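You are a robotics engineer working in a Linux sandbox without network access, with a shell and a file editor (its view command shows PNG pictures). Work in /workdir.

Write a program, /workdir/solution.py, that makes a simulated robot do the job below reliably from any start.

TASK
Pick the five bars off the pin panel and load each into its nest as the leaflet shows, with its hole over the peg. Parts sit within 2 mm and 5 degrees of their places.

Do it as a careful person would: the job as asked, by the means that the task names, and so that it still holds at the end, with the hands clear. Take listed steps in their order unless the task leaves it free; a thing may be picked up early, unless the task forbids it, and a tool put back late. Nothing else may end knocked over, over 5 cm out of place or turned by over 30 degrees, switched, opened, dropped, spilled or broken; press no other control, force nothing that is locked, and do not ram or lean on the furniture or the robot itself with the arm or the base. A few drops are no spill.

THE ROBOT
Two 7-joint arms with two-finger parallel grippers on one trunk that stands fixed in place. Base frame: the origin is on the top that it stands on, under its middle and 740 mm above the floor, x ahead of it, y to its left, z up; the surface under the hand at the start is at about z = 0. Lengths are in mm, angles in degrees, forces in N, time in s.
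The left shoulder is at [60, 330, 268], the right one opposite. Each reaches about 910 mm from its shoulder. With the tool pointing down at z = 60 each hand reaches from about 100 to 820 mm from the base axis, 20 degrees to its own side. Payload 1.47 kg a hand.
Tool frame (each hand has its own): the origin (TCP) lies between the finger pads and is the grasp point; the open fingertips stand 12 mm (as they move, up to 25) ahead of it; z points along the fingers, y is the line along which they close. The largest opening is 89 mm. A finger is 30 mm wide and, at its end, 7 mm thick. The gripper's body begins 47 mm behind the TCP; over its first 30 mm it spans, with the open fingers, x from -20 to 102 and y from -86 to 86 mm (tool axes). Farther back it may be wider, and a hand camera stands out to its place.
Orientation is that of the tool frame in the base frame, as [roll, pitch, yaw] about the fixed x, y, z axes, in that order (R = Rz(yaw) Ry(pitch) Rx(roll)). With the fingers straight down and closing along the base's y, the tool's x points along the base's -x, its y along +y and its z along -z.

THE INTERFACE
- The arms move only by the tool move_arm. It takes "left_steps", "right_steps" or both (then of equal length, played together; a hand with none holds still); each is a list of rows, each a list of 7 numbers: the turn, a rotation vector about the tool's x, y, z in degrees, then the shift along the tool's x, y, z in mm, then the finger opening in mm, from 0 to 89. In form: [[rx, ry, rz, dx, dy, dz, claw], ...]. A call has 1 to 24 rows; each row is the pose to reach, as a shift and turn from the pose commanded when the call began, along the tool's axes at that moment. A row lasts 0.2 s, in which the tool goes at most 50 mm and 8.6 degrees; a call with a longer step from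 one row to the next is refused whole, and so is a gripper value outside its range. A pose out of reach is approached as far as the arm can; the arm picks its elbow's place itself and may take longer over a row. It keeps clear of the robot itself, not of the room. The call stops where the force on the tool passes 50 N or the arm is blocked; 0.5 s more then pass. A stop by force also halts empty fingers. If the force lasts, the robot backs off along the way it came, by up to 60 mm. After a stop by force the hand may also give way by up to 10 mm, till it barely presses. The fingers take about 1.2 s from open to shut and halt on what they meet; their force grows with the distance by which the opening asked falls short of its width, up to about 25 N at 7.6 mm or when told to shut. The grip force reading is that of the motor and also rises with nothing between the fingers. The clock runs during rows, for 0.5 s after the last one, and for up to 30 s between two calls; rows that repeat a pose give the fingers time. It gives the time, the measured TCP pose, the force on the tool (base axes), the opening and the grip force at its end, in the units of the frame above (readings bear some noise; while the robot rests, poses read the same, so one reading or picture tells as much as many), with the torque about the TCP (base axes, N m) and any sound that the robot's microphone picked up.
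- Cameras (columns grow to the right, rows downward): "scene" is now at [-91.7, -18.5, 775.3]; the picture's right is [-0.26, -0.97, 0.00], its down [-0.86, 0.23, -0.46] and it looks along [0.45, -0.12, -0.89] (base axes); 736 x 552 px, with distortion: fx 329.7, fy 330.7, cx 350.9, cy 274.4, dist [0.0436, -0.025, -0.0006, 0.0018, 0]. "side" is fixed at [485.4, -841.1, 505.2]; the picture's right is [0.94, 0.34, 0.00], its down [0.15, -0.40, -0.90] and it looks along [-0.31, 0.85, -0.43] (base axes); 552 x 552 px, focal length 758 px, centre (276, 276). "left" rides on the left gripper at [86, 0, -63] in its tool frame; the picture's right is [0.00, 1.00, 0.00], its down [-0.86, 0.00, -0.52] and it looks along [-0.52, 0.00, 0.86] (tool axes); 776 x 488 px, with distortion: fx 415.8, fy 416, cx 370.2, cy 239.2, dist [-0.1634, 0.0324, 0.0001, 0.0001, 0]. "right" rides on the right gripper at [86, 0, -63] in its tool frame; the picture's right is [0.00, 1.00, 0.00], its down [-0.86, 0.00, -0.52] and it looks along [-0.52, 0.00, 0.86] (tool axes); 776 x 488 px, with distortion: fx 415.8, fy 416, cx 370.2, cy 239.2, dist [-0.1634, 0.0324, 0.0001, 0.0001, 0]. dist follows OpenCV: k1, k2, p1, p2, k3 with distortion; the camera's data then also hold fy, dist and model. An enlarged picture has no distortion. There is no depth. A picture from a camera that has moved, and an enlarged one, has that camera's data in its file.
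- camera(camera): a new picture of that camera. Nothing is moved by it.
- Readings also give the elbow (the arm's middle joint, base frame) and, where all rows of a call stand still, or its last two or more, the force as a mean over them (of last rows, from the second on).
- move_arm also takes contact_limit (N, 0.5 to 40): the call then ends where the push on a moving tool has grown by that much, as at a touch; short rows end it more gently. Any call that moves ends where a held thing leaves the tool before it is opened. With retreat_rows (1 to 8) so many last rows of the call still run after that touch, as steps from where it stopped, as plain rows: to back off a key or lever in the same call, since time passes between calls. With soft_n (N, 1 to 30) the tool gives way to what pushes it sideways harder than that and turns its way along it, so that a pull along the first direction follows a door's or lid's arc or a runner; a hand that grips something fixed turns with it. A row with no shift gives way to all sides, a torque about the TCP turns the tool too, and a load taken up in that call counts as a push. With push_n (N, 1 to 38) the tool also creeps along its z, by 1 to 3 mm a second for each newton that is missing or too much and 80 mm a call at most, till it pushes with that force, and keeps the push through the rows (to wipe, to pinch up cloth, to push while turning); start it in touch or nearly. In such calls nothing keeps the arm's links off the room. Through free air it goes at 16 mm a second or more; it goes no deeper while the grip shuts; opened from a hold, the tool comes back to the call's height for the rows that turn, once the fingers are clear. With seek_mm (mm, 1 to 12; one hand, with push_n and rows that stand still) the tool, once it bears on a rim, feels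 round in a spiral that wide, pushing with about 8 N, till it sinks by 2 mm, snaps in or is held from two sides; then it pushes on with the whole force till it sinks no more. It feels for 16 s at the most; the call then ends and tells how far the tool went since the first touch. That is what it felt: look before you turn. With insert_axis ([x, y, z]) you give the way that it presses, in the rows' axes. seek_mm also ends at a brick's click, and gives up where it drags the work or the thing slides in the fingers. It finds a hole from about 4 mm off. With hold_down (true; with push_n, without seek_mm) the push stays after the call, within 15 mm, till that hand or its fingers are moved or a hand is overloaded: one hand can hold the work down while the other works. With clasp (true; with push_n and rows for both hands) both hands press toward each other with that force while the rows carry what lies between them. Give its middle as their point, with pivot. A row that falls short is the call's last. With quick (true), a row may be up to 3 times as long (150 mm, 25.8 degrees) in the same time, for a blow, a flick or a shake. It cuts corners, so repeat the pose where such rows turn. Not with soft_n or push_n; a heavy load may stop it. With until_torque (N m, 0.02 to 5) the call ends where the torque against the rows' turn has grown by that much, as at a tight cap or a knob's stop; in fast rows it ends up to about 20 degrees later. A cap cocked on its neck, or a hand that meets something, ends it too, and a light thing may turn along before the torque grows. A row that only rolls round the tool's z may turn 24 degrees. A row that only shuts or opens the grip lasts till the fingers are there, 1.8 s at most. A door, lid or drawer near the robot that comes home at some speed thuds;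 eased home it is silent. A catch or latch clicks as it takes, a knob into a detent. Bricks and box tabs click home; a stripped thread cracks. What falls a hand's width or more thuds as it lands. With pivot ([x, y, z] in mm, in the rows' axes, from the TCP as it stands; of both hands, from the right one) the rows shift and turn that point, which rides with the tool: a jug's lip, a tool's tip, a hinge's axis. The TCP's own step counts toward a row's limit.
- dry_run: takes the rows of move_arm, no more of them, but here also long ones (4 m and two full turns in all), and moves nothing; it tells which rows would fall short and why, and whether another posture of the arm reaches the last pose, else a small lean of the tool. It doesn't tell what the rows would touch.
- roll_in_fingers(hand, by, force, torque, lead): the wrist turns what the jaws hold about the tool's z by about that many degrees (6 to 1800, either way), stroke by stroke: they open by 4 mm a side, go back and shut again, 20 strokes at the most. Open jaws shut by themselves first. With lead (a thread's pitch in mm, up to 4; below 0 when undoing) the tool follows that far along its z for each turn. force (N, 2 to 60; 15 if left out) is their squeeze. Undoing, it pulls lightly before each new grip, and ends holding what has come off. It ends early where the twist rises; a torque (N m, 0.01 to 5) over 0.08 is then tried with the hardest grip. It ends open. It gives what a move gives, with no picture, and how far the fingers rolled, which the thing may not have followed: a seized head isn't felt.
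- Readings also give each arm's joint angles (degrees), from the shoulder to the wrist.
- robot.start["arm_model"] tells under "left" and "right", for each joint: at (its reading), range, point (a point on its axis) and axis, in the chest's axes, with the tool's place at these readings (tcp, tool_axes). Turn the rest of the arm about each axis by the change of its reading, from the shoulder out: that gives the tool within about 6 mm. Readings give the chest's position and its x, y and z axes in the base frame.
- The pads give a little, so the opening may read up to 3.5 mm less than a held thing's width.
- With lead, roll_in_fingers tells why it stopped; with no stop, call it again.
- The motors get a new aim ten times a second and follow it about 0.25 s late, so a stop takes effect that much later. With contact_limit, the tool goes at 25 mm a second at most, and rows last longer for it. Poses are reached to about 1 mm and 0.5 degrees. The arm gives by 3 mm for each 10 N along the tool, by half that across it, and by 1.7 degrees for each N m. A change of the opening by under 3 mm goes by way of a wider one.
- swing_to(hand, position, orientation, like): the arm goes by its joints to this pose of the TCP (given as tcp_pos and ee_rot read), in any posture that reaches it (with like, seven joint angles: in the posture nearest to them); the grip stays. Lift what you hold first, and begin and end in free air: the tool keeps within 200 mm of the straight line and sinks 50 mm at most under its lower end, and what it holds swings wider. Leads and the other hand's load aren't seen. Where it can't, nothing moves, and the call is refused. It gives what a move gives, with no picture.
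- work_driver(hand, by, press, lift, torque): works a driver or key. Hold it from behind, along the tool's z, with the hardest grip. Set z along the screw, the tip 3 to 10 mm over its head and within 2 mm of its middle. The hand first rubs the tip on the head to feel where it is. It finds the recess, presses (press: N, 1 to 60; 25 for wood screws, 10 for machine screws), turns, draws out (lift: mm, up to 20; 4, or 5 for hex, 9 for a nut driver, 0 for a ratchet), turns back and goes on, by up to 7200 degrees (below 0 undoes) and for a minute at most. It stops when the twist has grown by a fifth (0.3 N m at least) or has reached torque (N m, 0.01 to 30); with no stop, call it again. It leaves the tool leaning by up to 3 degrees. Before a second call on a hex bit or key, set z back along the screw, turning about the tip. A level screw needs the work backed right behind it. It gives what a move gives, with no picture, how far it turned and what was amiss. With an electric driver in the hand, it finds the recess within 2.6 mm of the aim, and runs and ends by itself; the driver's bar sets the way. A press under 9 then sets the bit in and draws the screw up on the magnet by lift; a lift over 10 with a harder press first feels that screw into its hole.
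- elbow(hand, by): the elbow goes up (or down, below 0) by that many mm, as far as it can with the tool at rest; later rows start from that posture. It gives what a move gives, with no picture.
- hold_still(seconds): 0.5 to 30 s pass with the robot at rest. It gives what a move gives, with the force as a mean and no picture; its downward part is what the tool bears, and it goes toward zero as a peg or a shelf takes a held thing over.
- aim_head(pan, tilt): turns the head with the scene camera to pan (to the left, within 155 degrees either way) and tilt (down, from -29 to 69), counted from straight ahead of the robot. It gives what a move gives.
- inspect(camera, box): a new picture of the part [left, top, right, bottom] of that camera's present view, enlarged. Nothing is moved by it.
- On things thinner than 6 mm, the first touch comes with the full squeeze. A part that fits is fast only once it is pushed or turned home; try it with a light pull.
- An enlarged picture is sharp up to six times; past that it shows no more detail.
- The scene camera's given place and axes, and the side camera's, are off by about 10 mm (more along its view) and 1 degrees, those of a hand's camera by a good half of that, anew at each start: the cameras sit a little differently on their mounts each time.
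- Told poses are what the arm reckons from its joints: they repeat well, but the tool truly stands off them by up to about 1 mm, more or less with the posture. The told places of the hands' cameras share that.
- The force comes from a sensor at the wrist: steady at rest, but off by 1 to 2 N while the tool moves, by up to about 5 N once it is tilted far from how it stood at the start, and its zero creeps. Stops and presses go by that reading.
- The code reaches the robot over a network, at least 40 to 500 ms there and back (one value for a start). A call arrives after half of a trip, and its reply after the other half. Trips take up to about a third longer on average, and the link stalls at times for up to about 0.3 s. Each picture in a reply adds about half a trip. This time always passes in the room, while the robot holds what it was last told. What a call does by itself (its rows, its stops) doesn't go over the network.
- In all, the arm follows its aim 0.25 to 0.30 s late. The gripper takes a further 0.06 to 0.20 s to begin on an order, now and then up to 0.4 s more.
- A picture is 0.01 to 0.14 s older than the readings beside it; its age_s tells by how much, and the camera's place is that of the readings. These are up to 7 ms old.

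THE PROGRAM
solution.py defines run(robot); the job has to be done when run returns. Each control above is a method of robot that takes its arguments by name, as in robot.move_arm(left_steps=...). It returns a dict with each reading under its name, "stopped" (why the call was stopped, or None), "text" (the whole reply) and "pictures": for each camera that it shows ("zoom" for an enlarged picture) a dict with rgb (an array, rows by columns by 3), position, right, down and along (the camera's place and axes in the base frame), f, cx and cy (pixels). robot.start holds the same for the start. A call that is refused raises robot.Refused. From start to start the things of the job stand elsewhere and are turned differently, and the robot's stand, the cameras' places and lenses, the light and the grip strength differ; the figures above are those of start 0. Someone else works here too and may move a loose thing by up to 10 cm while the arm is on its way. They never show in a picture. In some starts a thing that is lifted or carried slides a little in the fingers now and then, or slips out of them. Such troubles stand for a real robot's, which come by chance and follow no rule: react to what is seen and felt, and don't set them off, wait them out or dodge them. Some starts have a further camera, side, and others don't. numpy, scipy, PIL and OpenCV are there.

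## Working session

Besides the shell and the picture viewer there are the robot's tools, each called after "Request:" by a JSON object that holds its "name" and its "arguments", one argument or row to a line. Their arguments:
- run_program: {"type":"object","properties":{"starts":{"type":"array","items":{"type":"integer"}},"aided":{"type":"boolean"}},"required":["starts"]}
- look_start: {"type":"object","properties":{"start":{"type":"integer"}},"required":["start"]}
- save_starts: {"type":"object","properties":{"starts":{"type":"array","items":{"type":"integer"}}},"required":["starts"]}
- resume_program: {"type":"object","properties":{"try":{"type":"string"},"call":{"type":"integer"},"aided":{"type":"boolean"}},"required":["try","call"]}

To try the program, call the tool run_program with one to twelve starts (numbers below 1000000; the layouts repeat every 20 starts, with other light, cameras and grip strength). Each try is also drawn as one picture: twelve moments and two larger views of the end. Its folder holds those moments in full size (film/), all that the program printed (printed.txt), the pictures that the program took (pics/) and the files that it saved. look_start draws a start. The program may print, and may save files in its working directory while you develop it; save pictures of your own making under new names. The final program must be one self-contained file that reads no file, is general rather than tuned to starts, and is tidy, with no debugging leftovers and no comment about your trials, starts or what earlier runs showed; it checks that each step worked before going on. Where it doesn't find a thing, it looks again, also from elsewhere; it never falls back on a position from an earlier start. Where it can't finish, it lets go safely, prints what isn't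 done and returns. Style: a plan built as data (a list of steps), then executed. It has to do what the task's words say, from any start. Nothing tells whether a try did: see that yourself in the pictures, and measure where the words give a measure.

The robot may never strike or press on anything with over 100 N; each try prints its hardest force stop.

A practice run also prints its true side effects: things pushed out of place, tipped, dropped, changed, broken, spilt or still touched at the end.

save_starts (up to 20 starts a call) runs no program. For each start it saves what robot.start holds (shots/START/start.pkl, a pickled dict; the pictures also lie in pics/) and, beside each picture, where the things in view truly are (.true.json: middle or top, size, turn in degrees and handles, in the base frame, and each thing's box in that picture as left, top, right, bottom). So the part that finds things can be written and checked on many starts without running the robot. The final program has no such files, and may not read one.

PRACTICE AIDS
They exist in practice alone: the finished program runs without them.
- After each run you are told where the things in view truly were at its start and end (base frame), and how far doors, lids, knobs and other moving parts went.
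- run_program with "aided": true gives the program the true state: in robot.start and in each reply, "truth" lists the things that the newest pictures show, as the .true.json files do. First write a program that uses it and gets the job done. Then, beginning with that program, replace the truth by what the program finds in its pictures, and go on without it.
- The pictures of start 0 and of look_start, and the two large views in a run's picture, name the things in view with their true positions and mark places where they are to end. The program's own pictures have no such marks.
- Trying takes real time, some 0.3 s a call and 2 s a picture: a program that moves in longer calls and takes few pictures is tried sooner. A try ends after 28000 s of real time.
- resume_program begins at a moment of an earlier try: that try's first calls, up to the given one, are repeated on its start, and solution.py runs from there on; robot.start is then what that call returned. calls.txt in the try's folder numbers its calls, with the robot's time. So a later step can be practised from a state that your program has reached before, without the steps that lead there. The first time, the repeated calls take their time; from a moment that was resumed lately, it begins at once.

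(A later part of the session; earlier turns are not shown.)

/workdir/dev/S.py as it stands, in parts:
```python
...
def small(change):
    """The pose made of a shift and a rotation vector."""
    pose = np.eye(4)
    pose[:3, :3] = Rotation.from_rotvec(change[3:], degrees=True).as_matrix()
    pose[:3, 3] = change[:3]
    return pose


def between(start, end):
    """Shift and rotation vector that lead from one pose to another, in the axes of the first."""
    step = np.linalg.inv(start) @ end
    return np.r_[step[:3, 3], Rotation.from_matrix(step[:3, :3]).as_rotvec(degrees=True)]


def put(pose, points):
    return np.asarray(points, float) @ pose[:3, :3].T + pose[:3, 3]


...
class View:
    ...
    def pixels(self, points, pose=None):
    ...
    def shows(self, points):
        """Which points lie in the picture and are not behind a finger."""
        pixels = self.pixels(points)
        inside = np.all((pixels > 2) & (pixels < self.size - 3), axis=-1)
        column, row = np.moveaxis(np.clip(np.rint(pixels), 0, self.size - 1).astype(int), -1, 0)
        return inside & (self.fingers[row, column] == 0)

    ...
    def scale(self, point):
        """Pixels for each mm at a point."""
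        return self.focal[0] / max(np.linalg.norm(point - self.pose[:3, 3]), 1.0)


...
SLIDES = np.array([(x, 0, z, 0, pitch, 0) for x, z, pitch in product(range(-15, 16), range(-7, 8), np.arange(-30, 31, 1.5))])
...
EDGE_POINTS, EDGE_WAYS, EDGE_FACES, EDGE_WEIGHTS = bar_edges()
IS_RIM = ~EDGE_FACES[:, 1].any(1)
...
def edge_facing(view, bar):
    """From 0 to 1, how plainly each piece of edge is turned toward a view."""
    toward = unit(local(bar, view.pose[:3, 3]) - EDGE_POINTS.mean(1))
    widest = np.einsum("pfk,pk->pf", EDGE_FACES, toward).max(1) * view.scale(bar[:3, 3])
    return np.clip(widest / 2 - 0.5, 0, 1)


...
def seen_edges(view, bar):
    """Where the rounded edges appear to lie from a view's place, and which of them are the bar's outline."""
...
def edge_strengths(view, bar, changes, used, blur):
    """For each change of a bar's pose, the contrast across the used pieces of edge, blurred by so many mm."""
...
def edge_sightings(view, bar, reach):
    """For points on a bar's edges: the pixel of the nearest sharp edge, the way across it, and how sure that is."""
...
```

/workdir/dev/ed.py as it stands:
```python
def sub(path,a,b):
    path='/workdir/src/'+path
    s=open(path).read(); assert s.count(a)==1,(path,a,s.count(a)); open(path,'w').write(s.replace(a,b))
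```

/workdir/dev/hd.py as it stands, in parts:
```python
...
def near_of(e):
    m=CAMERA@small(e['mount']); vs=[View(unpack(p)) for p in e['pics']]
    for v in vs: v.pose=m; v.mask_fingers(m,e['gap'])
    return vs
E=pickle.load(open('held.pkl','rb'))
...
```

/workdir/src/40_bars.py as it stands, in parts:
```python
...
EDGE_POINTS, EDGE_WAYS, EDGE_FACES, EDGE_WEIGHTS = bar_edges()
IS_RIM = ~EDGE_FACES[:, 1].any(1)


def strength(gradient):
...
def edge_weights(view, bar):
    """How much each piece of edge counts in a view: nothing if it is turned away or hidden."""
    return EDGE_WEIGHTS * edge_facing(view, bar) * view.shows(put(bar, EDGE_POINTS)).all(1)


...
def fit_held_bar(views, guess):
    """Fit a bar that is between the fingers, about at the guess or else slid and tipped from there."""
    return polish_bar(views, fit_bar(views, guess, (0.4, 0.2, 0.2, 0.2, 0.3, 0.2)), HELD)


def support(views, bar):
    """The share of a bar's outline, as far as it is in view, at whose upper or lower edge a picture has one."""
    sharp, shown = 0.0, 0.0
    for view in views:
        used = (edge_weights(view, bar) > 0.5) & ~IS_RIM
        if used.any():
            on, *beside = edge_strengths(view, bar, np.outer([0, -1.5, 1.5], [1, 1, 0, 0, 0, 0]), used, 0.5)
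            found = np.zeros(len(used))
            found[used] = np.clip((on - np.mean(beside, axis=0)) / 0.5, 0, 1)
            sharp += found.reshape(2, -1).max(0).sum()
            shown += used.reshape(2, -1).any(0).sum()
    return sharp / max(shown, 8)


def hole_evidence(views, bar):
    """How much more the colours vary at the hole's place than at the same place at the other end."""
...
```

```bash
cd /workdir/dev && cat lib.py rep.py mkheld.py hd.py t10.py; ls; ls ../runs
```

```text
import glob,types,sys,pickle,json,numpy as np,cv2
src=''.join(open(f).read() for f in sorted(glob.glob('/workdir/src/[0-9]*.py')))
open('/workdir/dev/S.py','w').write(src)
import S
from S import *
np.set_printoptions(precision=2,suppress=True,linewidth=170)
def load(path):
    p=json.load(open(path.replace('.png','.json')))
    p['rgb']=cv2.imread(path)[...,::-1].copy(); return p
def xyy(T): return None if T is None else np.round([T[0,3],T[1,3],heading(T)],1).tolist()
from lib import *
def unpack(p): return {**p,'rgb':cv2.imdecode(p['rgb'],1)}
def get_log(run): return pickle.load(open(f'/workdir/runs/{run}/log.pkl','rb'))
def views(run,only=None,tie=True):
    log=get_log(run); b=Bench(); end=log[-1][2].get('bench')
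    if end: b.parts=dict(end['parts']); b.mount_error=end['mount']
    out={}; last=None
    for k,(n,kw,o) in enumerate(log):
        if isinstance(o,str): continue
        if 'right_tcp_pos' in o and n!='dry_run': last=o
        if n in('camera','inspect') and kw['camera']=='right' and (only is None or k in only):
            v=View(unpack(list(o['pictures'].values())[0]))
            v.tool=v.told@np.linalg.inv(CAMERA); v.tool[:3,3]=last['right_tcp_pos']
            v.pose=v.tool@b.mount; v.mask_fingers(b.mount,last['right_finger_gap']); v.kind=n; v.rec=o; v.gap=last['right_finger_gap']
            if tie and end: b.tie(v)
            out[k]=v
    return b,out,log
def truth(start):
    t={}
    for cam in('scene','right','left','side'):
        try: th=json.load(open(f'/workdir/shots/{start%20}/pics/000_{cam}.true.json'))['things']
        except FileNotFoundError: continue
        for x in th: t[x['name'].replace('drilled ','').replace(' bar','')]=x
    return t
from rep import *
import glob,os
out=[]
for r in sys.argv[1:]:
    log=get_log(r); last=None
    for k,(n,kw,o) in enumerate(log):
        if isinstance(o,str): continue
        if 'right_tcp_pos' in o and n!='dry_run': last=o
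        if n=='inspect' and o['bench']['held'] and log[k-1][0]=='camera':
            nxt=next(x[2] for x in log[k+1:] if not isinstance(x[2],str))
            out.append(dict(run=r,k=k,colour=o['bench']['held'],pics=[log[k-1][2]['pictures']['right'],o['pictures']['zoom']],mount=o['bench']['mount'],gap=last['right_finger_gap'],before=o['bench']['in_hand'],after=nxt['bench']['in_hand']))
pickle.dump(out,open('held.pkl','wb')); print(len(out))
from rep import *
def near_of(e):
    m=CAMERA@small(e['mount']); vs=[View(unpack(p)) for p in e['pics']]
    for v in vs: v.pose=m; v.mask_fingers(m,e['gap'])
    return vs
E=pickle.load(open('held.pkl','rb'))
if __name__=='__main__':
    ims=[]
    for e in E[::2]:
        z=near_of(e)[1]; im=z.rgb[...,::-1].astype(np.uint8).copy()
        pts,pix,ac=edge_sightings(z,e['after'],0.3)
        for a in z.pixels(put(e['after'],pts)): cv2.circle(im,tuple(np.rint(a).astype(int)),1,(0,255,0),-1)
        c=int(z.pixels(e['after'][:3,3])[0]); ims.append(im[:,c-80:c+80])
    ims+=[ims[0]*0]*(-len(ims)%10)
    cv2.imwrite('a.png',np.vstack([np.hstack(ims[i:i+10]) for i in range(0,len(ims),10)]))
from rep import *
from t9 import tpose,crop
import glob,os,time
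runs=sys.argv[1:] or [os.path.basename(r) for r in sorted(glob.glob('/workdir/runs/009_*'))]
for r in runs:
    b,vs,log=views(r); s=int(r.split('start')[1]); TT=truth(s); T={n:tpose(x) for n,x in TT.items() if n!='leaflet'}
    P=b.parts['panel']
    vv=[v for v in vs.values() if v.kind=='camera' and v.pose[2,3]<330 and v.shows(P[:3,3][None]+[0,0,30])[0]]
    allv=[v for v in vs.values() if v.kind=='camera']
    g=sorted([g for v in vv for g in bar_guesses(v,put(P,(0,0,34)),170)],key=lambda g:-g[0])
    done=[]; print(r); L=put(P,PANEL.light)
    white=np.median(np.concatenate([v.colours(L)[v.shows(L)] for v in vv]),axis=0)
    for sc,p in g:
        if any(np.all(np.abs(local(q,p[:3,3])[:2])<(40,9)) for q in done): continue
        if len(done)>=7: break
        p=settle_bar(vv,p,(4,2,3,1,6,3)); done.append(p)
        n=min(T,key=lambda n:np.linalg.norm((T[n]-p)[:2,3])); d=between(T[n],p); ok=np.hypot(*d[:2])<6
        m=colour_misfits(allv,plane(p@frame((0,0,3)),21,2,1.),white); m=sorted(m.items(),key=lambda x:x[1])[:2]
        print(f'  {n if ok else "--":6s}{sc:.1f}',d if ok else '',TT[n]['tilt'],f'sup {support(vv,p):.2f} hole {hole_evidence(vv,p):.1f}',*[f'{a} {x:.2f}' for a,x in m])
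S.py
a.png
b.png
ba0.py
base.py
base2.py
build.sh
c.png
cam.py
cams.pkl
ed.py
hd.py
held.pkl
j.py
k2.py
kin.py
kv.py
lib.py
lm.py
ls.py
m1.py
mkheld.py
mont.py
rep.py
run_full.py
run_survey.py
scene_0.png
scene_12.png
scene_16.png
scene_4.png
scene_8.png
sol_010.py
sw.py
t1.py
t10.py
t11.py
t12.py
t13.py
t14.py
t2.py
t3.py
t4.py
t5.py
t6.py
t7.py
t8.py
t9.py
tail_rec.py
002_start0
003_start0
004_start0
005_start0
006_start0
007_start0
007_start10
007_start7
008_start1
008_start11
008_start12
008_start13
008_start14
008_start2
008_start3
008_start4
008_start5
008_start6
008_start8
008_start9
009_start1
009_start11
009_start12
009_start14
009_start15
009_start16
009_start17
009_start18
009_start2
009_start3
009_start6
009_start9
010_start0
010_start1
011_start0
012_start0
012_start1
012_start3
012_start6
```

```bash
cd /workdir/dev && cat > t15.py <<'EOF'
from hd import *
import time
def slide_scores(view, bar, changes, blur, neutral=1.2):
    weight = EDGE_WEIGHTS * edge_facing(view, bar) * np.where(IS_RIM, 1, np.where(seen_edges(view, bar)[1], 1.2, 0.5))
    used = weight > 0
    turns = Rotation.from_rotvec(changes[:, 3:], degrees=True).as_matrix()
    mids = EDGE_POINTS[used][:, [0, 3]].reshape(-1, 3) @ turns.transpose(0, 2, 1) + changes[:, None, :3]
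    shown = view.shows(put(bar, mids)).reshape(len(changes), -1, 2).mean(2)
    return (shown * (edge_strengths(view, bar, changes, used, blur) - neutral)) @ weight[used]
if __name__=='__main__':
  for i,e in enumerate(E):
    vs=near_of(e); bar=e['after']; t=time.time()
    sc=slide_scores(vs[0],bar,SLIDES,0.7)
    order=np.argsort(-sc); picks=[]
    for k in order:
        if all(np.abs((SLIDES[k]-SLIDES[j])/[2,1,2,1,5,1]).max()>1 for j in picks): picks.append(k)
        if len(picks)==4: break
    print(i,e['colour'],round(time.time()-t,1),'true %.1f'%sc[len(SLIDES)//2],[(SLIDES[k][[0,2,4]].tolist(),round(sc[k],1)) for k in picks])
EOF
python t15.py | sed 's/np.float64//g'
```

```text
0 blue 0.7 true 11.3 [([-3.0, -2.0, 1.5], (12.0)), ([0.0, 0.0, 0.0], (11.3)), ([-3.0, 3.0, 10.5], (11.1)), ([-6.0, -4.0, 3.0], (10.8))]
1 blue 0.4 true 14.7 [([6.0, -4.0, 12.0], (17.4)), ([10.0, -1.0, 9.0], (16.7)), ([6.0, -1.0, 7.5], (15.5)), ([3.0, -4.0, 9.0], (14.9))]
2 black 0.4 true 13.6 [([0.0, 0.0, 0.0], (13.6)), ([2.0, -4.0, -4.5], (13.0)), ([-2.0, 3.0, 3.0], (12.0)), ([-3.0, 6.0, 6.0], (11.7))]
3 black 0.4 true 11.6 [([-6.0, 3.0, -4.5], (16.6)), ([-5.0, -1.0, -10.5], (16.0)), ([-8.0, 6.0, -1.5], (15.0)), ([-3.0, -5.0, -16.5], (14.9))]
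4 black 0.6 true 12.8 [([-5.0, 1.0, -6.0], (17.6)), ([-7.0, 5.0, -1.5], (16.4)), ([-3.0, -4.0, -13.5], (16.3)), ([-5.0, -1.0, -12.0], (15.9))]
5 steel 0.5 true 11.5 [([0.0, 0.0, 0.0], (11.5)), ([-5.0, -3.0, 1.5], (10.4)), ([3.0, 2.0, 0.0], (9.6)), ([-8.0, -5.0, 3.0], (8.8))]
6 steel 0.5 true 12.5 [([0.0, 0.0, 0.0], (12.5)), ([6.0, -4.0, 12.0], (12.4)), ([-3.0, -2.0, 1.5], (12.2)), ([10.0, -1.0, 9.0], (12.1))]
7 red 0.5 true 20.9 [([0.0, 0.0, 0.0], (20.9)), ([3.0, -3.0, -3.0], (20.2)), ([5.0, -6.0, -4.5], (19.8)), ([-3.0, 4.0, 3.0], (19.0))]
8 red 0.5 true 18.2 [([-1.0, 1.0, 0.0], (18.6)), ([2.0, -3.0, -3.0], (17.9)), ([-4.0, 4.0, 3.0], (17.2)), ([5.0, -6.0, -4.5], (16.9))]
9 red 0.5 true 10.7 [([-3.0, -2.0, 1.5], (11.3)), ([-3.0, 2.0, 9.0], (10.9)), ([0.0, 0.0, 0.0], (10.7)), ([0.0, 4.0, 7.5], (10.3))]
10 red 0.4 true 11.5 [([9.0, -2.0, 10.5], (15.3)), ([5.0, -5.0, 13.5], (14.3)), ([12.0, 1.0, 7.5], (13.2)), ([9.0, -7.0, 0.0], (13.0))]
11 brass 0.4 true 15.6 [([0.0, 0.0, 0.0], (15.6)), ([3.0, -3.0, -3.0], (15.0)), ([7.0, -6.0, -1.5], (14.5)), ([-2.0, 3.0, 3.0], (14.2))]
12 brass 0.4 true 17.3 [([-6.0, 0.0, -9.0], (17.8)), ([0.0, 0.0, 0.0], (17.3)), ([4.0, -5.0, -4.5], (17.3)), ([-10.0, 3.0, -9.0], (17.2))]
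13 blue 0.6 true 18.3 [([-1.0, -1.0, 1.5], (19.4)), ([-4.0, -4.0, 3.0], (18.9)), ([2.0, 2.0, -1.5], (18.0)), ([-7.0, -7.0, 4.5], (17.7))]
14 blue 0.5 true 14.9 [([-2.0, -2.0, 1.5], (16.3)), ([-5.0, -5.0, 3.0], (15.3)), ([2.0, 2.0, -1.5], (14.6)), ([2.0, -6.0, 13.5], (14.2))]
15 steel 0.4 true 17.5 [([-1.0, 1.0, 1.5], (18.0)), ([3.0, -4.0, -3.0], (17.2)), ([6.0, -7.0, -6.0], (16.2)), ([0.0, -2.0, -4.5], (16.2))]
16 steel 0.4 true 20.6 [([0.0, 0.0, 0.0], (20.6)), ([4.0, -5.0, -4.5], (20.6)), ([-9.0, 6.0, 0.0], (19.1)), ([-7.0, 3.0, -3.0], (18.1))]
17 red 0.5 true 15.8 [([2.0, -2.0, -1.5], (15.8)), ([-1.0, 1.0, 0.0], (15.5)), ([6.0, -6.0, -4.5], (15.1)), ([-4.0, 4.0, 3.0], (14.1))]
18 red 0.4 true 16.9 [([-1.0, -6.0, -15.0], (20.2)), ([-7.0, 2.0, -6.0], (20.1)), ([-3.0, -3.0, -10.5], (19.9)), ([-7.0, -1.0, -12.0], (18.8))]
19 black 0.4 true 18.8 [([5.0, -7.0, -7.5], (19.6)), ([2.0, -2.0, -1.5], (19.4)), ([-2.0, 2.0, 1.5], (18.3)), ([-2.0, -1.0, -4.5], (16.7))]
20 black 0.4 true 12.6 [([-3.0, -1.0, -6.0], (17.9)), ([1.0, -6.0, -10.5], (17.5)), ([-5.0, 2.0, -3.0], (16.6)), ([-2.0, -4.0, -12.0], (16.4))]
21 black 0.4 true 13.5 [([-1.0, 4.0, -6.0], (13.9)), ([0.0, 0.0, 0.0], (13.5)), ([-5.0, 1.0, -16.5], (13.5)), ([-7.0, 4.0, -12.0], (13.2))]
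22 black 0.6 true 11.0 [([-5.0, -1.0, -10.5], (18.9)), ([-7.0, 2.0, -7.5], (18.6)), ([-3.0, -4.0, -15.0], (18.1)), ([-9.0, 5.0, -3.0], (17.9))]
23 black 0.4 true 11.3 [([-6.0, 0.0, -9.0], (18.9)), ([-8.0, 5.0, -30.0], (18.2)), ([-4.0, -3.0, -12.0], (18.1)), ([-8.0, 3.0, -4.5], (17.9))]
24 black 0.4 true 11.4 [([0.0, 0.0, 0.0], (11.4)), ([4.0, -5.0, -4.5], (11.1)), ([-3.0, 4.0, 3.0], (10.9)), ([-6.0, 2.0, -4.5], (10.9))]
25 black 0.4 true 12.7 [([-4.0, -2.0, -27.0], (20.0)), ([-6.0, 0.0, -9.0], (19.6)), ([-6.0, 2.0, -19.5], (19.6)), ([-4.0, -3.0, -12.0], (19.0))]
26 blue 0.4 true 21.4 [([0.0, 0.0, 0.0], (21.4)), ([9.0, 3.0, 6.0], (21.1)), ([11.0, 1.0, 12.0], (20.9)), ([13.0, 4.0, 9.0], (20.7))]
27 blue 0.5 true 13.0 [([0.0, 0.0, 0.0], (13.0)), ([-2.0, -3.0, 1.5], (12.1)), ([3.0, 3.0, -3.0], (11.9)), ([14.0, 0.0, 19.5], (11.7))]
28 blue 0.4 true 19.5 [([0.0, 0.0, 0.0], (19.5)), ([-4.0, -4.0, 3.0], (19.0)), ([3.0, 3.0, -3.0], (18.1)), ([-6.0, -7.0, 6.0], (17.2))]
29 blue 0.4 true 15.3 [([0.0, 0.0, 0.0], (15.3)), ([-4.0, -4.0, 3.0], (15.1)), ([8.0, -3.0, 16.5], (14.7)), ([3.0, -5.0, 13.5], (14.4))]
30 red 0.4 true 19.8 [([5.0, -5.0, -3.0], (21.0)), ([8.0, -7.0, -4.5], (20.2)), ([0.0, 0.0, 0.0], (19.8)), ([-5.0, 4.0, 3.0], (18.8))]
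31 red 0.4 true 13.8 [([0.0, 0.0, 0.0], (13.8)), ([2.0, -3.0, -3.0], (13.5)), ([-2.0, 3.0, 3.0], (13.3)), ([-6.0, 4.0, -1.5], (12.4))]
32 red 0.5 true 17.8 [([-5.0, -1.0, -10.5], (20.3)), ([-7.0, 2.0, -7.5], (20.2)), ([-3.0, -4.0, -13.5], (18.9)), ([-10.0, 5.0, -6.0], (17.8))]
33 steel 0.4 true 18.8 [([3.0, -4.0, -3.0], (20.5)), ([1.0, -1.0, 0.0], (20.3)), ([-2.0, 2.0, 1.5], (18.9)), ([5.0, -7.0, -6.0], (18.5))]
34 steel 0.5 true 19.9 [([1.0, -1.0, 0.0], (20.8)), ([-5.0, -1.0, -10.5], (20.0)), ([-3.0, 4.0, 3.0], (19.8)), ([-3.0, -4.0, -13.5], (19.5))]
35 brass 0.4 true 22.8 [([0.0, 0.0, 0.0], (22.8)), ([3.0, -3.0, -1.5], (22.2)), ([6.0, -6.0, -4.5], (21.8)), ([10.0, -6.0, -18.0], (20.5))]
36 brass 0.4 true 15.0 [([8.0, -7.0, -4.5], (15.2)), ([5.0, -7.0, -7.5], (15.1)), ([0.0, 0.0, 0.0], (15.0)), ([1.0, -3.0, -4.5], (14.8))]
37 brass 0.6 true 13.2 [([7.0, -4.0, 0.0], (15.2)), ([11.0, -7.0, -1.5], (15.0)), ([2.0, -2.0, -1.5], (14.4)), ([8.0, -7.0, -4.5], (13.6))]
38 brass 0.4 true 16.8 [([1.0, -7.0, -19.5], (18.6)), ([-5.0, -2.0, -10.5], (18.6)), ([-2.0, -4.0, -16.5], (18.4)), ([-12.0, 7.0, 0.0], (18.2))]
39 blue 0.4 true 15.2 [([0.0, 0.0, 0.0], (15.2)), ([-3.0, -2.0, 1.5], (14.9)), ([-6.0, -4.0, 3.0], (13.8)), ([3.0, 2.0, -1.5], (13.3))]
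40 blue 0.4 true 16.6 [([5.0, -5.0, 13.5], (18.2)), ([10.0, -1.0, 9.0], (17.8)), ([0.0, 0.0, 0.0], (16.6)), ([-3.0, -2.0, 1.5], (16.2))]
41 steel 0.5 true 18.6 [([3.0, -5.0, -6.0], (19.1)), ([1.0, -2.0, -1.5], (19.0)), ([-2.0, 1.0, -1.5], (18.7)), ([-4.0, 5.0, 3.0], (16.8))]
42 steel 0.4 true 16.2 [([-5.0, 1.0, -7.5], (19.5)), ([-6.0, 4.0, -3.0], (18.5)), ([-4.0, -2.0, -12.0], (17.9)), ([-9.0, 6.0, -3.0], (17.6))]
43 red 0.4 true 15.1 [([-15.0, -1.0, -24.0], (15.3)), ([0.0, 0.0, 0.0], (15.1)), ([3.0, -4.0, -3.0], (14.9)), ([-3.0, 4.0, 3.0], (13.9))]
44 red 0.4 true 18.4 [([-4.0, -3.0, -12.0], (21.7)), ([-6.0, 0.0, -9.0], (21.6)), ([-8.0, 3.0, -6.0], (21.0)), ([-2.0, -6.0, -16.5], (19.1))]
45 brass 0.4 true 22.8 [([6.0, -6.0, -4.5], (24.3)), ([2.0, -2.0, -1.5], (22.8)), ([-2.0, 2.0, 1.5], (21.1)), ([10.0, -7.0, -1.5], (18.7))]
46 brass 0.5 true 14.5 [([1.0, -5.0, -9.0], (17.3)), ([-3.0, -1.0, -6.0], (17.2)), ([8.0, -5.0, 0.0], (16.2)), ([4.0, -4.0, -3.0], (15.3))]
47 brass 0.4 true 14.8 [([-3.0, -2.0, 1.5], (15.5)), ([0.0, 0.0, 0.0], (14.8)), ([-4.0, 3.0, 13.5], (14.4)), ([-6.0, -4.0, 3.0], (14.4))]
48 brass 0.4 true 13.7 [([7.0, -3.0, 12.0], (14.2)), ([0.0, 0.0, 0.0], (13.7)), ([10.0, -1.0, 9.0], (13.5)), ([-3.0, -2.0, 1.5], (13.3))]
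```

```bash
cd /workdir/dev && cat > t16.py <<'EOF'
from hd import *
ims=[]
for e in [E[i] for i in (0,5,10,20,30,40)]:
    v=near_of(e)[0]; im=v.rgb[...,::-1].astype(np.uint8).copy()
    cs=cv2.findContours(v.fingers,cv2.RETR_EXTERNAL,cv2.CHAIN_APPROX_NONE)[0]; cv2.drawContours(im,cs,-1,(255,0,255),1)
    ims.append(cv2.resize(im[100:488,250:490],None,fx=1.2,fy=1.2))
cv2.imwrite('a.png',np.hstack(ims))
EOF
python t16.py
```

```text
(no output)
```

View /workdir/dev/a.png

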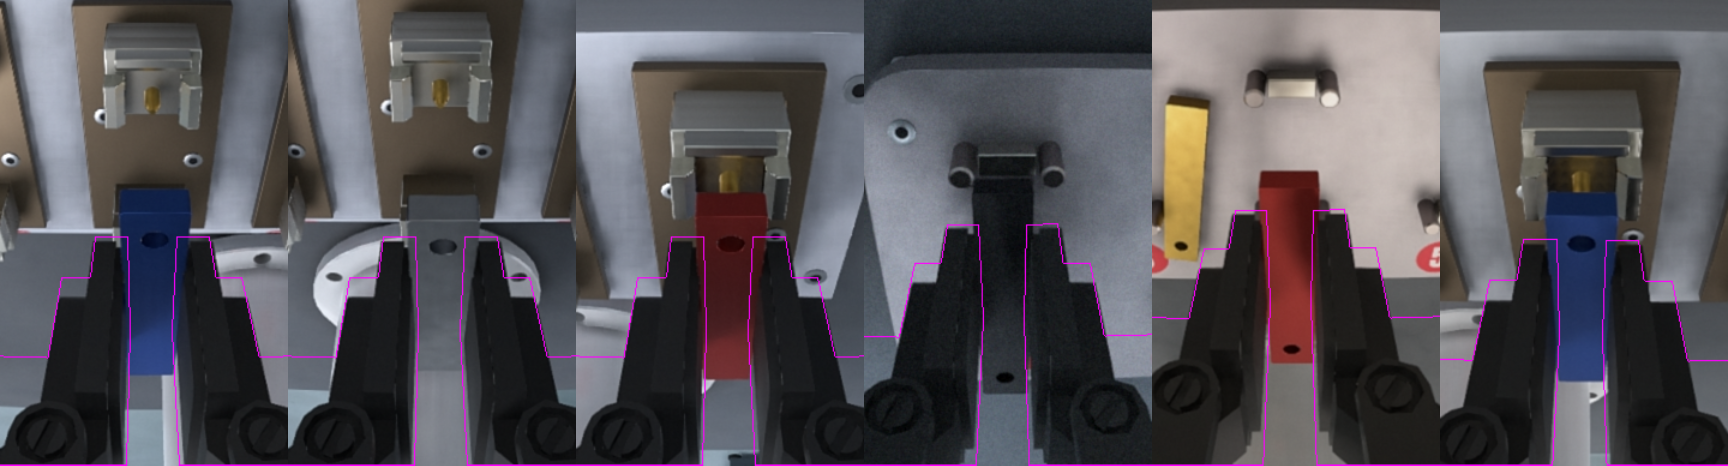

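```bash
cd /workdir/dev && python - <<'EOF'
from ed import sub
sub('40_bars.py','''IS_RIM = ~EDGE_FACES[:, 1].any(1)
''','''IS_RIM = ~EDGE_FACES[:, 1].any(1)
IS_END, IS_SIDE = EDGE_FACES[:, 1, 0] != 0, EDGE_FACES[:, 1, 1] != 0
''')
sub('40_bars.py','''def support(views, bar):
    """The share of a bar's outline, as far as it is in view, at whose upper or lower edge a picture has one."""
    sharp, shown = 0.0, 0.0
    for view in views:
        used = (edge_weights(view, bar) > 0.5) & ~IS_RIM''','''def support(views, bar, pieces=~IS_RIM, fewest=8):
    """The share of these pieces of a bar's outline, as far as in view, at whose top or bottom a picture has an edge."""
    sharp, shown = 0.0, 0.0
    for view in views:
        used = (edge_weights(view, bar) > 0.5) & pieces''')
sub('40_bars.py','return sharp / max(shown, 8)','return sharp / max(shown, fewest)')
EOF
cat > t17.py <<'EOF'
from hd import *
rng=np.random.default_rng(1)
def feats(vs,b): return np.array([support(vs,b),support(vs,b,IS_END&(EDGE_FACES[:,1,0]>0),1),support(vs,b,IS_END&(EDGE_FACES[:,1,0]<0),1),support(vs,b,IS_RIM,1),hole_evidence(vs,b)])
for i,e in enumerate(E):
    vs=near_of(e); bar=e['after']; out=[]
    for d in ((3,0,0,0,0,0),(0,0,3,0,0,0),(0,0,1,0,6,0)):
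        d=np.array(d)*rng.choice([-1,1],6)
        b=fit_held_bar(vs,bar@small(d)); out+=[between(bar,b)[[0,2,4]].round(1),feats(vs,b).round(1)]
    print(i,e['colour'][:3],feats(vs,bar).round(1),'|',*out)
EOF
python t17.py | sed 's/  */ /g'
```

```text
0 blu [1. 1. 1. 1. 1.3] | [-0.1 -0. 0. ] [1. 1. 1. 1. 1.3] [-0.1 -0.1 0. ] [1. 1. 1. 1. 1.3] [ 1.9 -1.3 3.7] [1. 1. 1. 0.6 0.6]
1 blu [1. 1. 1. 1. 1.7] | [-0. -0. 0.] [1. 1. 1. 1. 1.7] [-0.1 -0.1 0. ] [1. 1. 1. 1. 1.7] [-3.3 0.7 -3.6] [1. 1. 0.9 0.1 0.2]
2 bla [1. 1. 1. 1. 1.8] | [ 0. -0. -0.] [1. 1. 1. 1. 1.8] [ 1. -0.5 0.7] [1. 1. 0.9 1. 1.8] [-1.9 0.6 -1.8] [1. 1. 1. 1. 1.8]
3 bla [1. 1. 1. 1. 1.8] | [-0. 0. 0.] [1. 1. 1. 1. 1.8] [ 0. -0. -0.] [1. 1. 1. 1. 1.8] [-0.1 -2.3 4.4] [1. 1. 1. 0.5 1.3]
4 bla [1. 1. 1. 1. 1.9] | [-2.3 1. -1.6] [1. 1. 1. 1. 1.9] [ 0. -0. -0.] [1. 1. 1. 1. 1.9] [-2.7 1.2 -1.9] [1. 1. 0.9 1. 1.9]
5 ste [1. 1. 0.9 1. 2.2] | [ 0. 0. -0.] [1. 1. 0.9 1. 2.2] [ 0.8 3.4 -0.4] [0.1 0.1 0.1 0.6 0.2] [0.1 2.3 4. ] [0.5 1. 0. 1. 0.4]
6 ste [1. 1. 0.9 1. 2.1] | [-0. -0. 0.] [1. 1. 0.9 1. 2.1] [ 0.5 3.3 -0.3] [ 0. 0. 0.1 0.6 -0. ] [0.1 2.8 5. ] [0.7 1. 0.3 1. 1.4]
7 red [1. 1. 1. 1. 2.7] | [-0. 0. 0.] [1. 1. 1. 1. 2.7] [-0. 0. 0.] [1. 1. 1. 1. 2.7] [-0.1 2. -3.8] [0.7 0. 1. 1. 3. ]
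8 red [1. 1. 1. 1. 2.8] | [-0.7 0.2 -0.5] [1. 1. 1. 1. 2.8] [ 0. -0. -0.] [1. 1. 1. 1. 2.8] [-4.2 1.2 -3. ] [0.9 1. 0.8 1. 1.6]
9 red [1. 1. 1. 1. 1.9] | [-0.3 -0.2 0.1] [1. 1. 1. 1. 1.9] [-0.4 -0.3 0.2] [1. 1. 1. 1. 1.9] [4. 0.1 2.8] [1. 1. 0.9 0.7 1.3]
10 red [1. 1. 1. 1. 1.9] | [-0.1 -0. 0. ] [1. 1. 1. 1. 1.9] [ 0.6 0.4 -0.3] [1. 1. 1. 1. 1.9] [2.3 0.2 5.7] [ 0.8 1. 0.5 0.7 -1.1]
11 bra [1. 1. 1. 1. 2.7] | [ 0. -0. -0.] [1. 1. 1. 1. 2.7] [ 0. -0.1 -0. ] [1. 1. 1. 1. 2.7] [ 3.1 -0.7 2.7] [1. 1. 1. 1. 2.7]
12 bra [1. 1. 1. 1. 2.6] | [ 0. -0. -0.] [1. 1. 1. 1. 2.6] [-0.7 0.9 0.7] [1. 1. 1. 1. 2.6] [-0.1 2. -3.7] [0.7 0. 1. 1. 2.4]
13 blu [1. 1. 1. 1. 2.3] | [-0. -0. 0.] [1. 1. 1. 1. 2.3] [-0. -0. 0.] [1. 1. 1. 1. 2.3] [4. 0.5 3.6] [0.7 0.2 1. 1. 1.9]
14 blu [1. 1. 1. 1. 2.4] | [-0. -0. 0.] [1. 1. 1. 1. 2.4] [ 0.2 0.2 -0.1] [1. 1. 1. 1. 2.4] [-1.6 1.4 -4.2] [1. 1. 1. 0.6 2.2]
15 ste [1. 1. 1. 1. 2.5] | [-0.3 0.4 0.3] [1. 1. 1. 1. 2.5] [ 0.4 -2.4 3.1] [0.9 1. 1. 0.6 2.2] [-0.4 2.3 -3.1] [0.9 0.6 1. 1. 2.2]
16 ste [1. 1. 1. 1. 2.6] | [-0. 0. 0.] [1. 1. 1. 1. 2.6] [-0. 0. 0.] [1. 1. 1. 1. 2.6] [-0.1 -1.9 3.7] [1. 1. 1. 0.6 2.2]
17 red [1. 1. 1. 1. 2.5] | [ 0. -0. -0.] [1. 1. 1. 1. 2.5] [-0. 0. 0.] [1. 1. 1. 1. 2.5] [ 3.7 -0.8 2.7] [1. 1. 1. 1. 2.4]
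18 red [1. 1. 1. 1. 2.5] | [-0. 0. 0.] [1. 1. 1. 1. 2.5] [ 0.1 -0.1 -0. ] [1. 1. 1. 1. 2.5] [-0.2 -1.6 3.3] [1. 1. 1. 0.6 2. ]
19 bla [1. 1. 1. 1. 1.3] | [ 0. -0. -0.] [1. 1. 1. 1. 1.3] [-0. 0. 0.] [1. 1. 1. 1. 1.3] [-0.1 -1.8 3.5] [1. 1. 1. 0.5 0.9]
20 bla [1. 1. 1. 1. 1.3] | [ 0. -0. -0.] [1. 1. 1. 1. 1.3] [ 0. -0. -0.] [1. 1. 1. 1. 1.3] [-5.4 1.6 -3.7] [1. 1. 1. 1. 1.4]
21 bla [1. 1. 1. 1. 1.8] | [0. 0. 0.] [1. 1. 1. 1. 1.8] [-0.3 2.1 -3.1] [1. 1. 1. 1. 2.4] [-0.2 -1.7 3.7] [1. 1. 1. 0.6 1.2]
22 bla [1. 1. 0.9 1. 1.8] | [ 0.5 -0.2 0.2] [0.8 1. 0.5 1. 1.8] [ 2. 1.1 -2.3] [0.3 0. 0. 1. 3. ] [-4.3 1. -3.4] [0.9 1. 0.7 0.8 1.7]
23 bla [0.9 1. 0.7 1. 1.7] | [-1.4 0.4 -1.1] [0.8 1. 0.4 1. 1.7] [-0. 0.1 0. ] [0.9 1. 0.7 1. 1.7] [-0.1 -1.9 3.9] [0.9 0.8 0.9 0.5 1.2]
24 bla [1. 1. 1. 1. 1.8] | [-0. 0. 0.] [1. 1. 1. 1. 1.8] [-0. 0. 0.] [1. 1. 1. 1. 1.8] [ 3.7 -1.3 2.4] [1. 1. 1. 1. 1.8]
25 bla [1. 1. 1. 1. 1.9] | [ 0.4 -0.1 0.3] [1. 1. 1. 1. 1.9] [ 0.1 -0.1 -0. ] [1. 1. 1. 1. 1.9] [ 0. -1.9 3.8] [1. 1. 1. 0.5 1.4]
26 blu [1. 1. 1. 1. 2.] | [-0. -0. 0.] [1. 1. 1. 1. 2.] [-0. -0.1 -0.1] [1. 1. 1. 1. 2.] [ 0.1 -1.5 -3.2] [0.7 1. 0.1 1. 2. ]
27 blu [0.9 1. 0.8 1. 1.7] | [-0. -0. 0.] [0.9 1. 0.8 1. 1.7] [0.1 0.5 0.4] [0.7 1. 0.2 1. 1.7] [ 0.4 -1.9 -4.8] [0.7 1. 0.1 1. 1.4]
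28 blu [1. 1. 1. 1. 2.3] | [-0. -0. 0.] [1. 1. 1. 1. 2.3] [-0. -0.1 0. ] [1. 1. 1. 1. 2.3] [ 0.1 -2.2 -4.2] [0.7 1. 0. 1. 2.2]
29 blu [1. 1. 1. 1. 2.4] | [ 0. 0. -0.] [1. 1. 1. 1. 2.4] [ 0.2 0.2 -0.1] [1. 1. 1. 1. 2.4] [0. 2. 3.8] [0.7 1. 0. 1. 0.4]
30 red [1. 1. 1. 1. 0.5] | [ 0.1 -0.5 -0.2] [1. 1. 1. 1. 0.6] [ 0.2 -0.6 -0.3] [1. 1. 1. 1. 0.6] [-0. -2.1 2.8] [1. 1. 1. 0.5 0.2]
31 red [1. 1. 1. 1. 2.5] | [-0. 0. 0.] [1. 1. 1. 1. 2.5] [-0. 0.1 0. ] [1. 1. 1. 1. 2.5] [-0.1 2.3 -4. ] [0.7 0. 1. 1. 2.6]
32 red [1. 1. 1. 1. 2.5] | [-0. 0. 0.] [1. 1. 1. 1. 2.5] [ 0. -0.1 -0. ] [1. 1. 1. 1. 2.5] [-0.1 2.2 -4.3] [0.7 0. 1. 1. 2.5]
33 ste [1. 1. 1. 1. 2.6] | [-0. 0.1 0. ] [1. 1. 1. 1. 2.6] [ 0. -0. 0.] [1. 1. 1. 1. 2.6] [-0.4 -1.7 4.2] [1. 1. 1. 0.6 2.1]
34 ste [0.8 1. 1. 1. 2.6] | [-0. 0. 0.] [0.8 1. 1. 1. 2.6] [-0. 0. 0.] [0.8 1. 1. 1. 2.6] [-0.1 -2.1 4. ] [0.8 1. 1. 0.6 2.2]
35 bra [1. 1. 1. 1. 2.6] | [-0. 0. 0.] [1. 1. 1. 1. 2.6] [ 0.1 -0.1 -0.1] [1. 1. 1. 1. 2.6] [-0.4 3. -4.9] [0.8 1. 1. 0.1 3. ]
36 bra [1. 1. 1. 1. 2.4] | [-2.6 1. -1. ] [0.8 1. 0.5 1. 2.4] [-2.2 -1.2 1.5] [0.9 1. 0.8 0.7 1.9] [-1.6 1.6 -5.6] [0.6 0.1 0.8 1. 2.2]
37 bra [1. 1. 1. 1. 2.2] | [-0. 0. 0.] [1. 1. 1. 1. 2.2] [-0.1 1.6 -2.4] [0.5 0. 1. 1. 2. ] [-0.2 3.4 -5.3] [0.8 0.5 1. 0.1 2.3]
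38 bra [1. 1. 1. 1. 2.1] | [-0.1 0.1 0.1] [1. 1. 1. 1. 2.1] [ 0.7 -0.7 -0.5] [1. 1. 1. 1. 2.2] [-0.5 -1.2 3.5] [1. 1. 1. 0.6 1.6]
39 blu [1. 1. 1. 1. 2.2] | [ 0. 0. -0.] [1. 1. 1. 1. 2.2] [-0.1 -0. 0. ] [1. 1. 1. 1. 2.2] [-2.7 1.1 -3.8] [0.9 1. 0.8 0.1 0.7]
40 blu [1. 1. 1. 1. 2.6] | [ 0. 0. -0.] [1. 1. 1. 1. 2.6] [-0.2 -0.2 0.1] [1. 1. 1. 1. 2.6] [ 0.4 -2. -4.1] [0.5 1. 0. 1. 2.7]
41 ste [1. 1. 1. 1. 2.6] | [-1.4 0.7 -0.8] [1. 1. 1. 1. 2.8] [ 0. -0. -0.] [1. 1. 1. 1. 2.6] [-0.3 2.7 -4.3] [0.7 0. 1. 1. 2.3]
42 ste [0.9 1. 1. 1. 2.6] | [ 0. -0. -0.] [0.9 1. 1. 1. 2.6] [-0. 0.1 0.1] [0.9 1. 1. 1. 2.6] [ 2.3 -0.5 2.7] [0.9 1. 1. 1. 2.4]
43 red [1. 1. 1. 1. 2.7] | [ 0. -0. -0.] [1. 1. 1. 1. 2.7] [ 0. -0.1 -0. ] [1. 1. 1. 1. 2.7] [ 3.1 -0.8 2.5] [1. 1. 1. 1. 2.8]
44 red [1. 1. 1. 1. 2.8] | [-0. 0. -0.] [1. 1. 1. 1. 2.8] [ 0.1 -0.2 -0.1] [1. 1. 1. 1. 2.8] [-0.1 2. -3.8] [0.7 0. 1. 1. 3. ]
45 bra [1. 1. 1. 1. 0.8] | [ 0. -0. -0.] [1. 1. 1. 1. 0.8] [ 0.1 -1.9 3.1] [1. 1. 1. 0.6 0.5] [-0.8 2.5 -2.6] [0.6 0. 1. 1. 0.6]
46 bra [1. 1. 1. 1. 0.8] | [ 0. -0. -0.] [1. 1. 1. 1. 0.8] [-1.7 -0.9 3. ] [0.9 1. 0.8 0.7 0.4] [-5.4 1.3 -3.7] [1. 1. 1. 1. 0.6]
47 bra [1. 1. 0.9 1. 2.9] | [ 0. 0. -0.] [1. 1. 0.9 1. 2.9] [ 0.1 0.1 -0. ] [1. 1. 0.9 1. 2.9] [ 2.4 -0.9 3.4] [1. 1. 0.9 1. 2.8]
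48 bra [0.9 1. 0.9 1. 2.6] | [ 0. 0. -0.] [1. 1. 0.9 1. 2.5] [ 0. 0. -0.] [1. 1. 0.9 1. 2.5] [ 0.4 -2. -4.3] [0.7 1. 0. 1. 2.4]
```

```bash
cd /workdir/dev && cat > t18.py <<'EOF'
from hd import *
import time
rng=np.random.default_rng(1)
def polish2(views, guess, spread, reaches=(0.7,0.45,0.3)):
    bar=guess
    for reach in reaches:
        sight=[edge_sightings(v,bar,reach) for v in views]
        def off(b): return np.concatenate([np.sum((v.pixels(put(b,p))-px)*a,axis=1) for v,(p,px,a) in zip(views,sight)])
        r=off(bar); J=np.array([(off(bar@small(d))-r)/0.01 for d in np.eye(6)*0.01]).T
        s=np.array(spread,float); so=between(guess,bar); d=np.zeros(6)
        for c in (8,4,2,1,1,1):
            w=1/(1+((r+J@d)/c)**2)
            H=J.T@(J*w[:,None])+np.diag(1/s**2)
            d=-np.linalg.solve(H,J.T@(w*r)+so/s**2)
        bar=bar@small(d)
    return bar,np.sqrt(np.diag(np.linalg.inv(H))),np.mean(w)
if __name__=='__main__':
  for i,e in enumerate(E):
    vs=near_of(e); bar=e['after']; out=[]
    W=(10,0.4,10,0.7,15,0.7)
    for d in ((0,0,0,0,0,0),(3.1,0,-0.8,0,2.5,0),(-4,0,1.2,0,-3,0),(3,0,-3,0,-3,0)):
        b,sd,w=polish2(vs,bar@small(np.array(d,float)),W,(1,0.7,0.45,0.3)); out+=[between(e['before'],b)[[0,2,4]].round(1),round(w,2)]
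    print(i,e['colour'][:3],'%.0f'%vs[1].scale(bar[:3,3]),sd[[0,2,4]].round(1),'|',*out)
EOF
python t18.py | sed 's/  */ /g'
```

```text
0 blu 8 [0.2 0.1 0.2] | [ 0.1 -0.2 0.2] 0.82 [4.4 0.1 2.8] 0.83 [ 2.1 4.1 -5.7] 0.9 [ 4.6 -2.1 -3.4] 0.88
1 blu 8 [0.2 0.1 0.1] | [-0.2 -0.2 0.1] 0.83 [4.3 0.3 2.7] 0.81 [-0. 3. -5.1] 0.87 [ 4.6 -1.9 -3.1] 0.83
2 bla 6 [0.1 0.1 0.1] | [-0.7 0.2 -0.7] 0.82 [ 2.9 -1.3 1.8] 0.79 [-4.7 1.6 -4.2] 0.78 [ 0.3 -0.2 -0. ] 0.85
3 bla 6 [0.1 0.1 0.1] | [ 0.9 -0.3 0.9] 0.86 [ 3.9 -1.7 2.7] 0.78 [-3.4 1.1 -3.2] 0.77 [ 1. -0.3 0.9] 0.86
4 bla 6 [0.1 0.2 0.1] | [-0.3 0.6 0.6] 0.82 [ 2.6 -0.7 2.4] 0.75 [-4.4 2.3 -2.5] 0.8 [-0.5 0.9 0.8] 0.8
5 ste 8 [0.2 0.1 0.1] | [-0.4 -0.5 0. ] 0.82 [ 4.2 -0. 2.4] 0.76 [-1.8 1.7 -4.6] 0.89 [ 5.5 -2.1 -3.4] 0.83
6 ste 8 [0.2 0.1 0.1] | [ 0.2 0.1 -0.1] 0.82 [4.6 0.2 2.9] 0.79 [-0.9 2.5 -4.8] 0.9 [ 5.7 -1.4 -3.9] 0.78
7 red 7 [0.1 0.1 0.1] | [ 0.3 -0.3 -0.2] 0.89 [ 3.8 -1.4 2. ] 0.78 [-2.7 0.6 -2.2] 0.83 [ 0.3 -0.3 -0.2] 0.89
8 red 7 [0.1 0.1 0.1] | [-0. -0. -0.1] 0.83 [ 3.7 -1.3 2. ] 0.78 [-4.2 1.2 -3. ] 0.73 [-0. -0. -0.1] 0.83
9 red 8 [0.2 0.1 0.2] | [-0.6 -0.4 0.3] 0.82 [3.9 0. 2.9] 0.83 [ 1.3 3.8 -5.5] 0.89 [ 3.1 -2.5 -3.5] 0.86
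10 red 8 [0.2 0.1 0.1] | [-0.3 -0.2 0.2] 0.82 [4.4 0.3 2.7] 0.81 [ 1.2 3.8 -5.5] 0.89 [ 4.4 -2.5 -3.5] 0.83
11 bra 7 [0.1 0.1 0.1] | [-0. -0.5 -0.4] 0.81 [ 3.6 -1.8 1.7] 0.69 [-4.2 0.7 -3.3] 0.75 [-0.1 -0.5 -0.4] 0.82
12 bra 7 [0.1 0.1 0.1] | [-0.2 0.2 0.1] 0.77 [2.5 0.1 3. ] 0.69 [-4.5 1.7 -2.6] 0.77 [-0.1 0.2 0.1] 0.78
13 blu 7 [0.1 0.1 0.1] | [ 0.2 0.1 -0. ] 0.9 [4.4 1.1 2.8] 0.78 [-2.7 1.6 -4.2] 0.78 [ 4.4 -1.8 -3.7] 0.78
14 blu 7 [0.1 0.1 0.1] | [ 0.2 0.2 -0.1] 0.85 [4. 0.7 3.2] 0.78 [-6.2 -1.7 -2.5] 0.79 [ 4.2 -2. -3.3] 0.77
15 ste 7 [0.1 0.1 0.1] | [-0.9 1.2 0.6] 0.76 [2.5 0.1 2.7] 0.68 [-5.1 2.4 -2.3] 0.74 [ 0.2 -0.1 -0.5] 0.77
16 ste 7 [0.1 0.1 0.1] | [-0.3 -0.7 0.1] 0.74 [ 3.6 -2. 2.3] 0.7 [-5. 0.6 -3.2] 0.68 [-0.3 -0.7 0.1] 0.74
17 red 7 [0.1 0.1 0.1] | [ 0.7 -1. -0.5] 0.85 [ 4.6 -2. 2. ] 0.71 [-3. 0. -2.7] 0.8 [ 0.7 -1. -0.5] 0.85
18 red 7 [0.1 0.1 0.1] | [-0.5 0.4 0.2] 0.82 [ 4.4 -1.4 2.3] 0.73 [-3.9 1.2 -2.2] 0.74 [-0.5 0.4 0.2] 0.82
19 bla 7 [0.1 0.1 0.1] | [ 0.4 -0.3 -0.2] 0.88 [ 4.2 -1.6 2. ] 0.74 [-3. 0.8 -2.3] 0.78 [ 0.4 -0.3 -0.2] 0.88
20 bla 7 [0.1 0.2 0.1] | [ 0.1 -0.2 -0.1] 0.85 [ 3.9 -1.5 2.1] 0.74 [-3.9 1.2 -2.7] 0.77 [ 0.1 -0.2 -0.1] 0.85
21 bla 7 [0.1 0.1 0.1] | [-0. -0.1 -0.2] 0.85 [ 3.6 -1.4 1.8] 0.75 [-4.2 0.9 -3.4] 0.75 [-0. -0.1 -0.2] 0.85
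22 bla 7 [0.1 0.1 0.1] | [-0.3 -1.5 0.1] 0.8 [ 3.4 -3. 2.1] 0.75 [-4.7 -0.4 -3.2] 0.75 [-0.3 -1.5 0.1] 0.8
23 bla 7 [0.1 0.1 0.1] | [ 0.1 0. -0.3] 0.75 [ 3.8 -1.4 1.8] 0.69 [-3.8 0.9 -3.5] 0.7 [ 0.1 0. -0.3] 0.75
24 bla 7 [0.1 0.1 0.1] | [ 0.3 -0.5 -0.3] 0.81 [ 3.6 -1.6 1.8] 0.74 [-3.9 0.7 -3.5] 0.75 [ 0.3 -0.5 -0.3] 0.81
25 bla 7 [0.1 0.1 0.1] | [-0.3 0.3 0. ] 0.81 [ 3.4 -1.3 2. ] 0.76 [-5. 1.5 -3.7] 0.7 [-0.3 0.3 0. ] 0.81
26 blu 7 [0.1 0.1 0.2] | [-0.1 -0.5 0.1] 0.9 [4.2 0.4 3.7] 0.77 [-6.1 -2.2 -3.3] 0.9 [ 3.9 -2.5 -4.6] 0.8
27 blu 7 [0.1 0.1 0.2] | [-0.2 -0.3 0.1] 0.85 [3.8 0.9 2.8] 0.81 [-6.4 -2.1 -3. ] 0.84 [ 3.6 -2.1 -4.1] 0.83
28 blu 7 [0.1 0.1 0.2] | [-0.2 -0.5 0. ] 0.93 [3.9 0.5 2.9] 0.85 [-5.7 -1.8 -3.2] 0.9 [ 3.8 -2.6 -4. ] 0.88
29 blu 7 [0.1 0.1 0.2] | [ 0. -0. 0.1] 0.91 [3.9 0.8 3.1] 0.84 [-6. -1.8 -3.1] 0.9 [ 3.9 -2.1 -3.5] 0.86
30 red 7 [0.2 0.2 0.1] | [ 0. -0.5 -0.2] 0.82 [ 3.7 -0.9 2.7] 0.67 [-3.7 0.3 -2.7] 0.79 [ 0.1 -0.5 -0.3] 0.82
31 red 6 [0.1 0.1 0.1] | [ 0.8 -1. -0.6] 0.85 [ 4.5 -2.4 1.8] 0.75 [-4. 0.6 -4.3] 0.75 [ 0.8 -1. -0.6] 0.85
32 red 7 [0.1 0.1 0.1] | [-0.4 0.5 0.4] 0.78 [ 3.5 -1.2 2.6] 0.74 [-4.8 1.9 -3. ] 0.72 [-0.4 0.6 0.4] 0.77
33 ste 7 [0.1 0.2 0.1] | [-0.5 0.7 0.7] 0.78 [ 2.5 -0.2 3. ] 0.66 [-5.1 2.2 -2.6] 0.73 [ 0.1 -0.1 0.1] 0.78
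34 ste 7 [0.1 0.2 0.1] | [-0.1 0.1 0.1] 0.68 [ 3.6 -1.2 2.4] 0.7 [-4.3 1.3 -3.2] 0.74 [-0.1 0.1 0.1] 0.68
35 bra 7 [0.2 0.2 0.1] | [ 0.7 -0.4 -0.3] 0.78 [2.7 0.7 3.5] 0.71 [-2.7 0.1 -3. ] 0.79 [ 0.8 -0.4 -0.3] 0.78
36 bra 7 [0.2 0.2 0.1] | [ 0.3 -0.3 -0.3] 0.82 [3.2 0. 3.2] 0.72 [-4. 1.1 -2.4] 0.77 [ 0.4 -0.3 -0.3] 0.82
37 bra 7 [0.1 0.1 0.1] | [-0.6 0.6 0.4] 0.77 [ 4.3 -1. 2.4] 0.7 [-4.5 1.7 -1.8] 0.77 [ 0.4 -0.3 -0.3] 0.79
38 bra 7 [0.1 0.1 0.1] | [ 0.2 -0.2 -0.1] 0.78 [ 4.6 -1.4 2.2] 0.7 [-3.6 0.7 -2.3] 0.78 [ 1. -0.9 -0.6] 0.8
39 blu 8 [0.2 0.1 0.2] | [0.3 0.4 0.1] 0.87 [5.3 1.2 2.4] 0.83 [ 4.6 6.1 -6.4] 0.88 [ 4.7 -1.4 -3. ] 0.84
40 blu 8 [0.2 0.1 0.2] | [ 0.3 0.2 -0.1] 0.87 [4.2 0.2 2.8] 0.81 [ 3. 4.8 -5.9] 0.9 [ 4.3 -2.3 -2.7] 0.76
41 ste 6 [0.1 0.1 0.1] | [-0.4 0.8 0.3] 0.74 [2.1 0. 2.6] 0.69 [-3.9 2.3 -2.4] 0.76 [1.7 0.1 2.3] 0.7
42 ste 6 [0.1 0.2 0.2] | [ 0.3 -0.6 -0.6] 0.76 [ 2.8 -1.3 1.8] 0.67 [-3.8 1.4 -3.3] 0.74 [ 2.6 -1.5 1.2] 0.63
43 red 7 [0.1 0.1 0.1] | [ 0.5 -0.8 -0.5] 0.82 [ 4. -2. 1.6] 0.74 [-2.7 0.1 -2.7] 0.79 [ 0.5 -0.8 -0.5] 0.82
44 red 7 [0.1 0.1 0.1] | [-0.3 0.4 0.2] 0.79 [ 3.6 -1.3 2. ] 0.73 [-4.2 1.4 -2.8] 0.78 [-0.3 0.4 0.2] 0.79
45 bra 7 [0.2 0.2 0.1] | [-0.1 -0. -0.2] 0.81 [2.1 0.6 3.3] 0.66 [-4. 1.1 -2.3] 0.78 [-0.2 -0. -0.2] 0.81
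46 bra 7 [0.2 0.2 0.1] | [ 0.2 -0.2 -0.1] 0.81 [ 3. -0.1 3.1] 0.73 [-4.8 1.4 -2.8] 0.68 [ 0.2 -0.2 -0.1] 0.82
47 bra 8 [0.1 0.1 0.1] | [ 0.4 0.4 -0.2] 0.83 [5.2 1.2 2.1] 0.84 [-0.9 2.5 -4.7] 0.87 [ 5.9 -1.1 -4.3] 0.8
48 bra 8 [0.1 0.1 0.1] | [ 0. -0. 0.] 0.9 [4.8 0.8 2.4] 0.84 [ 1.3 3.8 -5.3] 0.91 [ 5.1 -1.8 -4.1] 0.83
```

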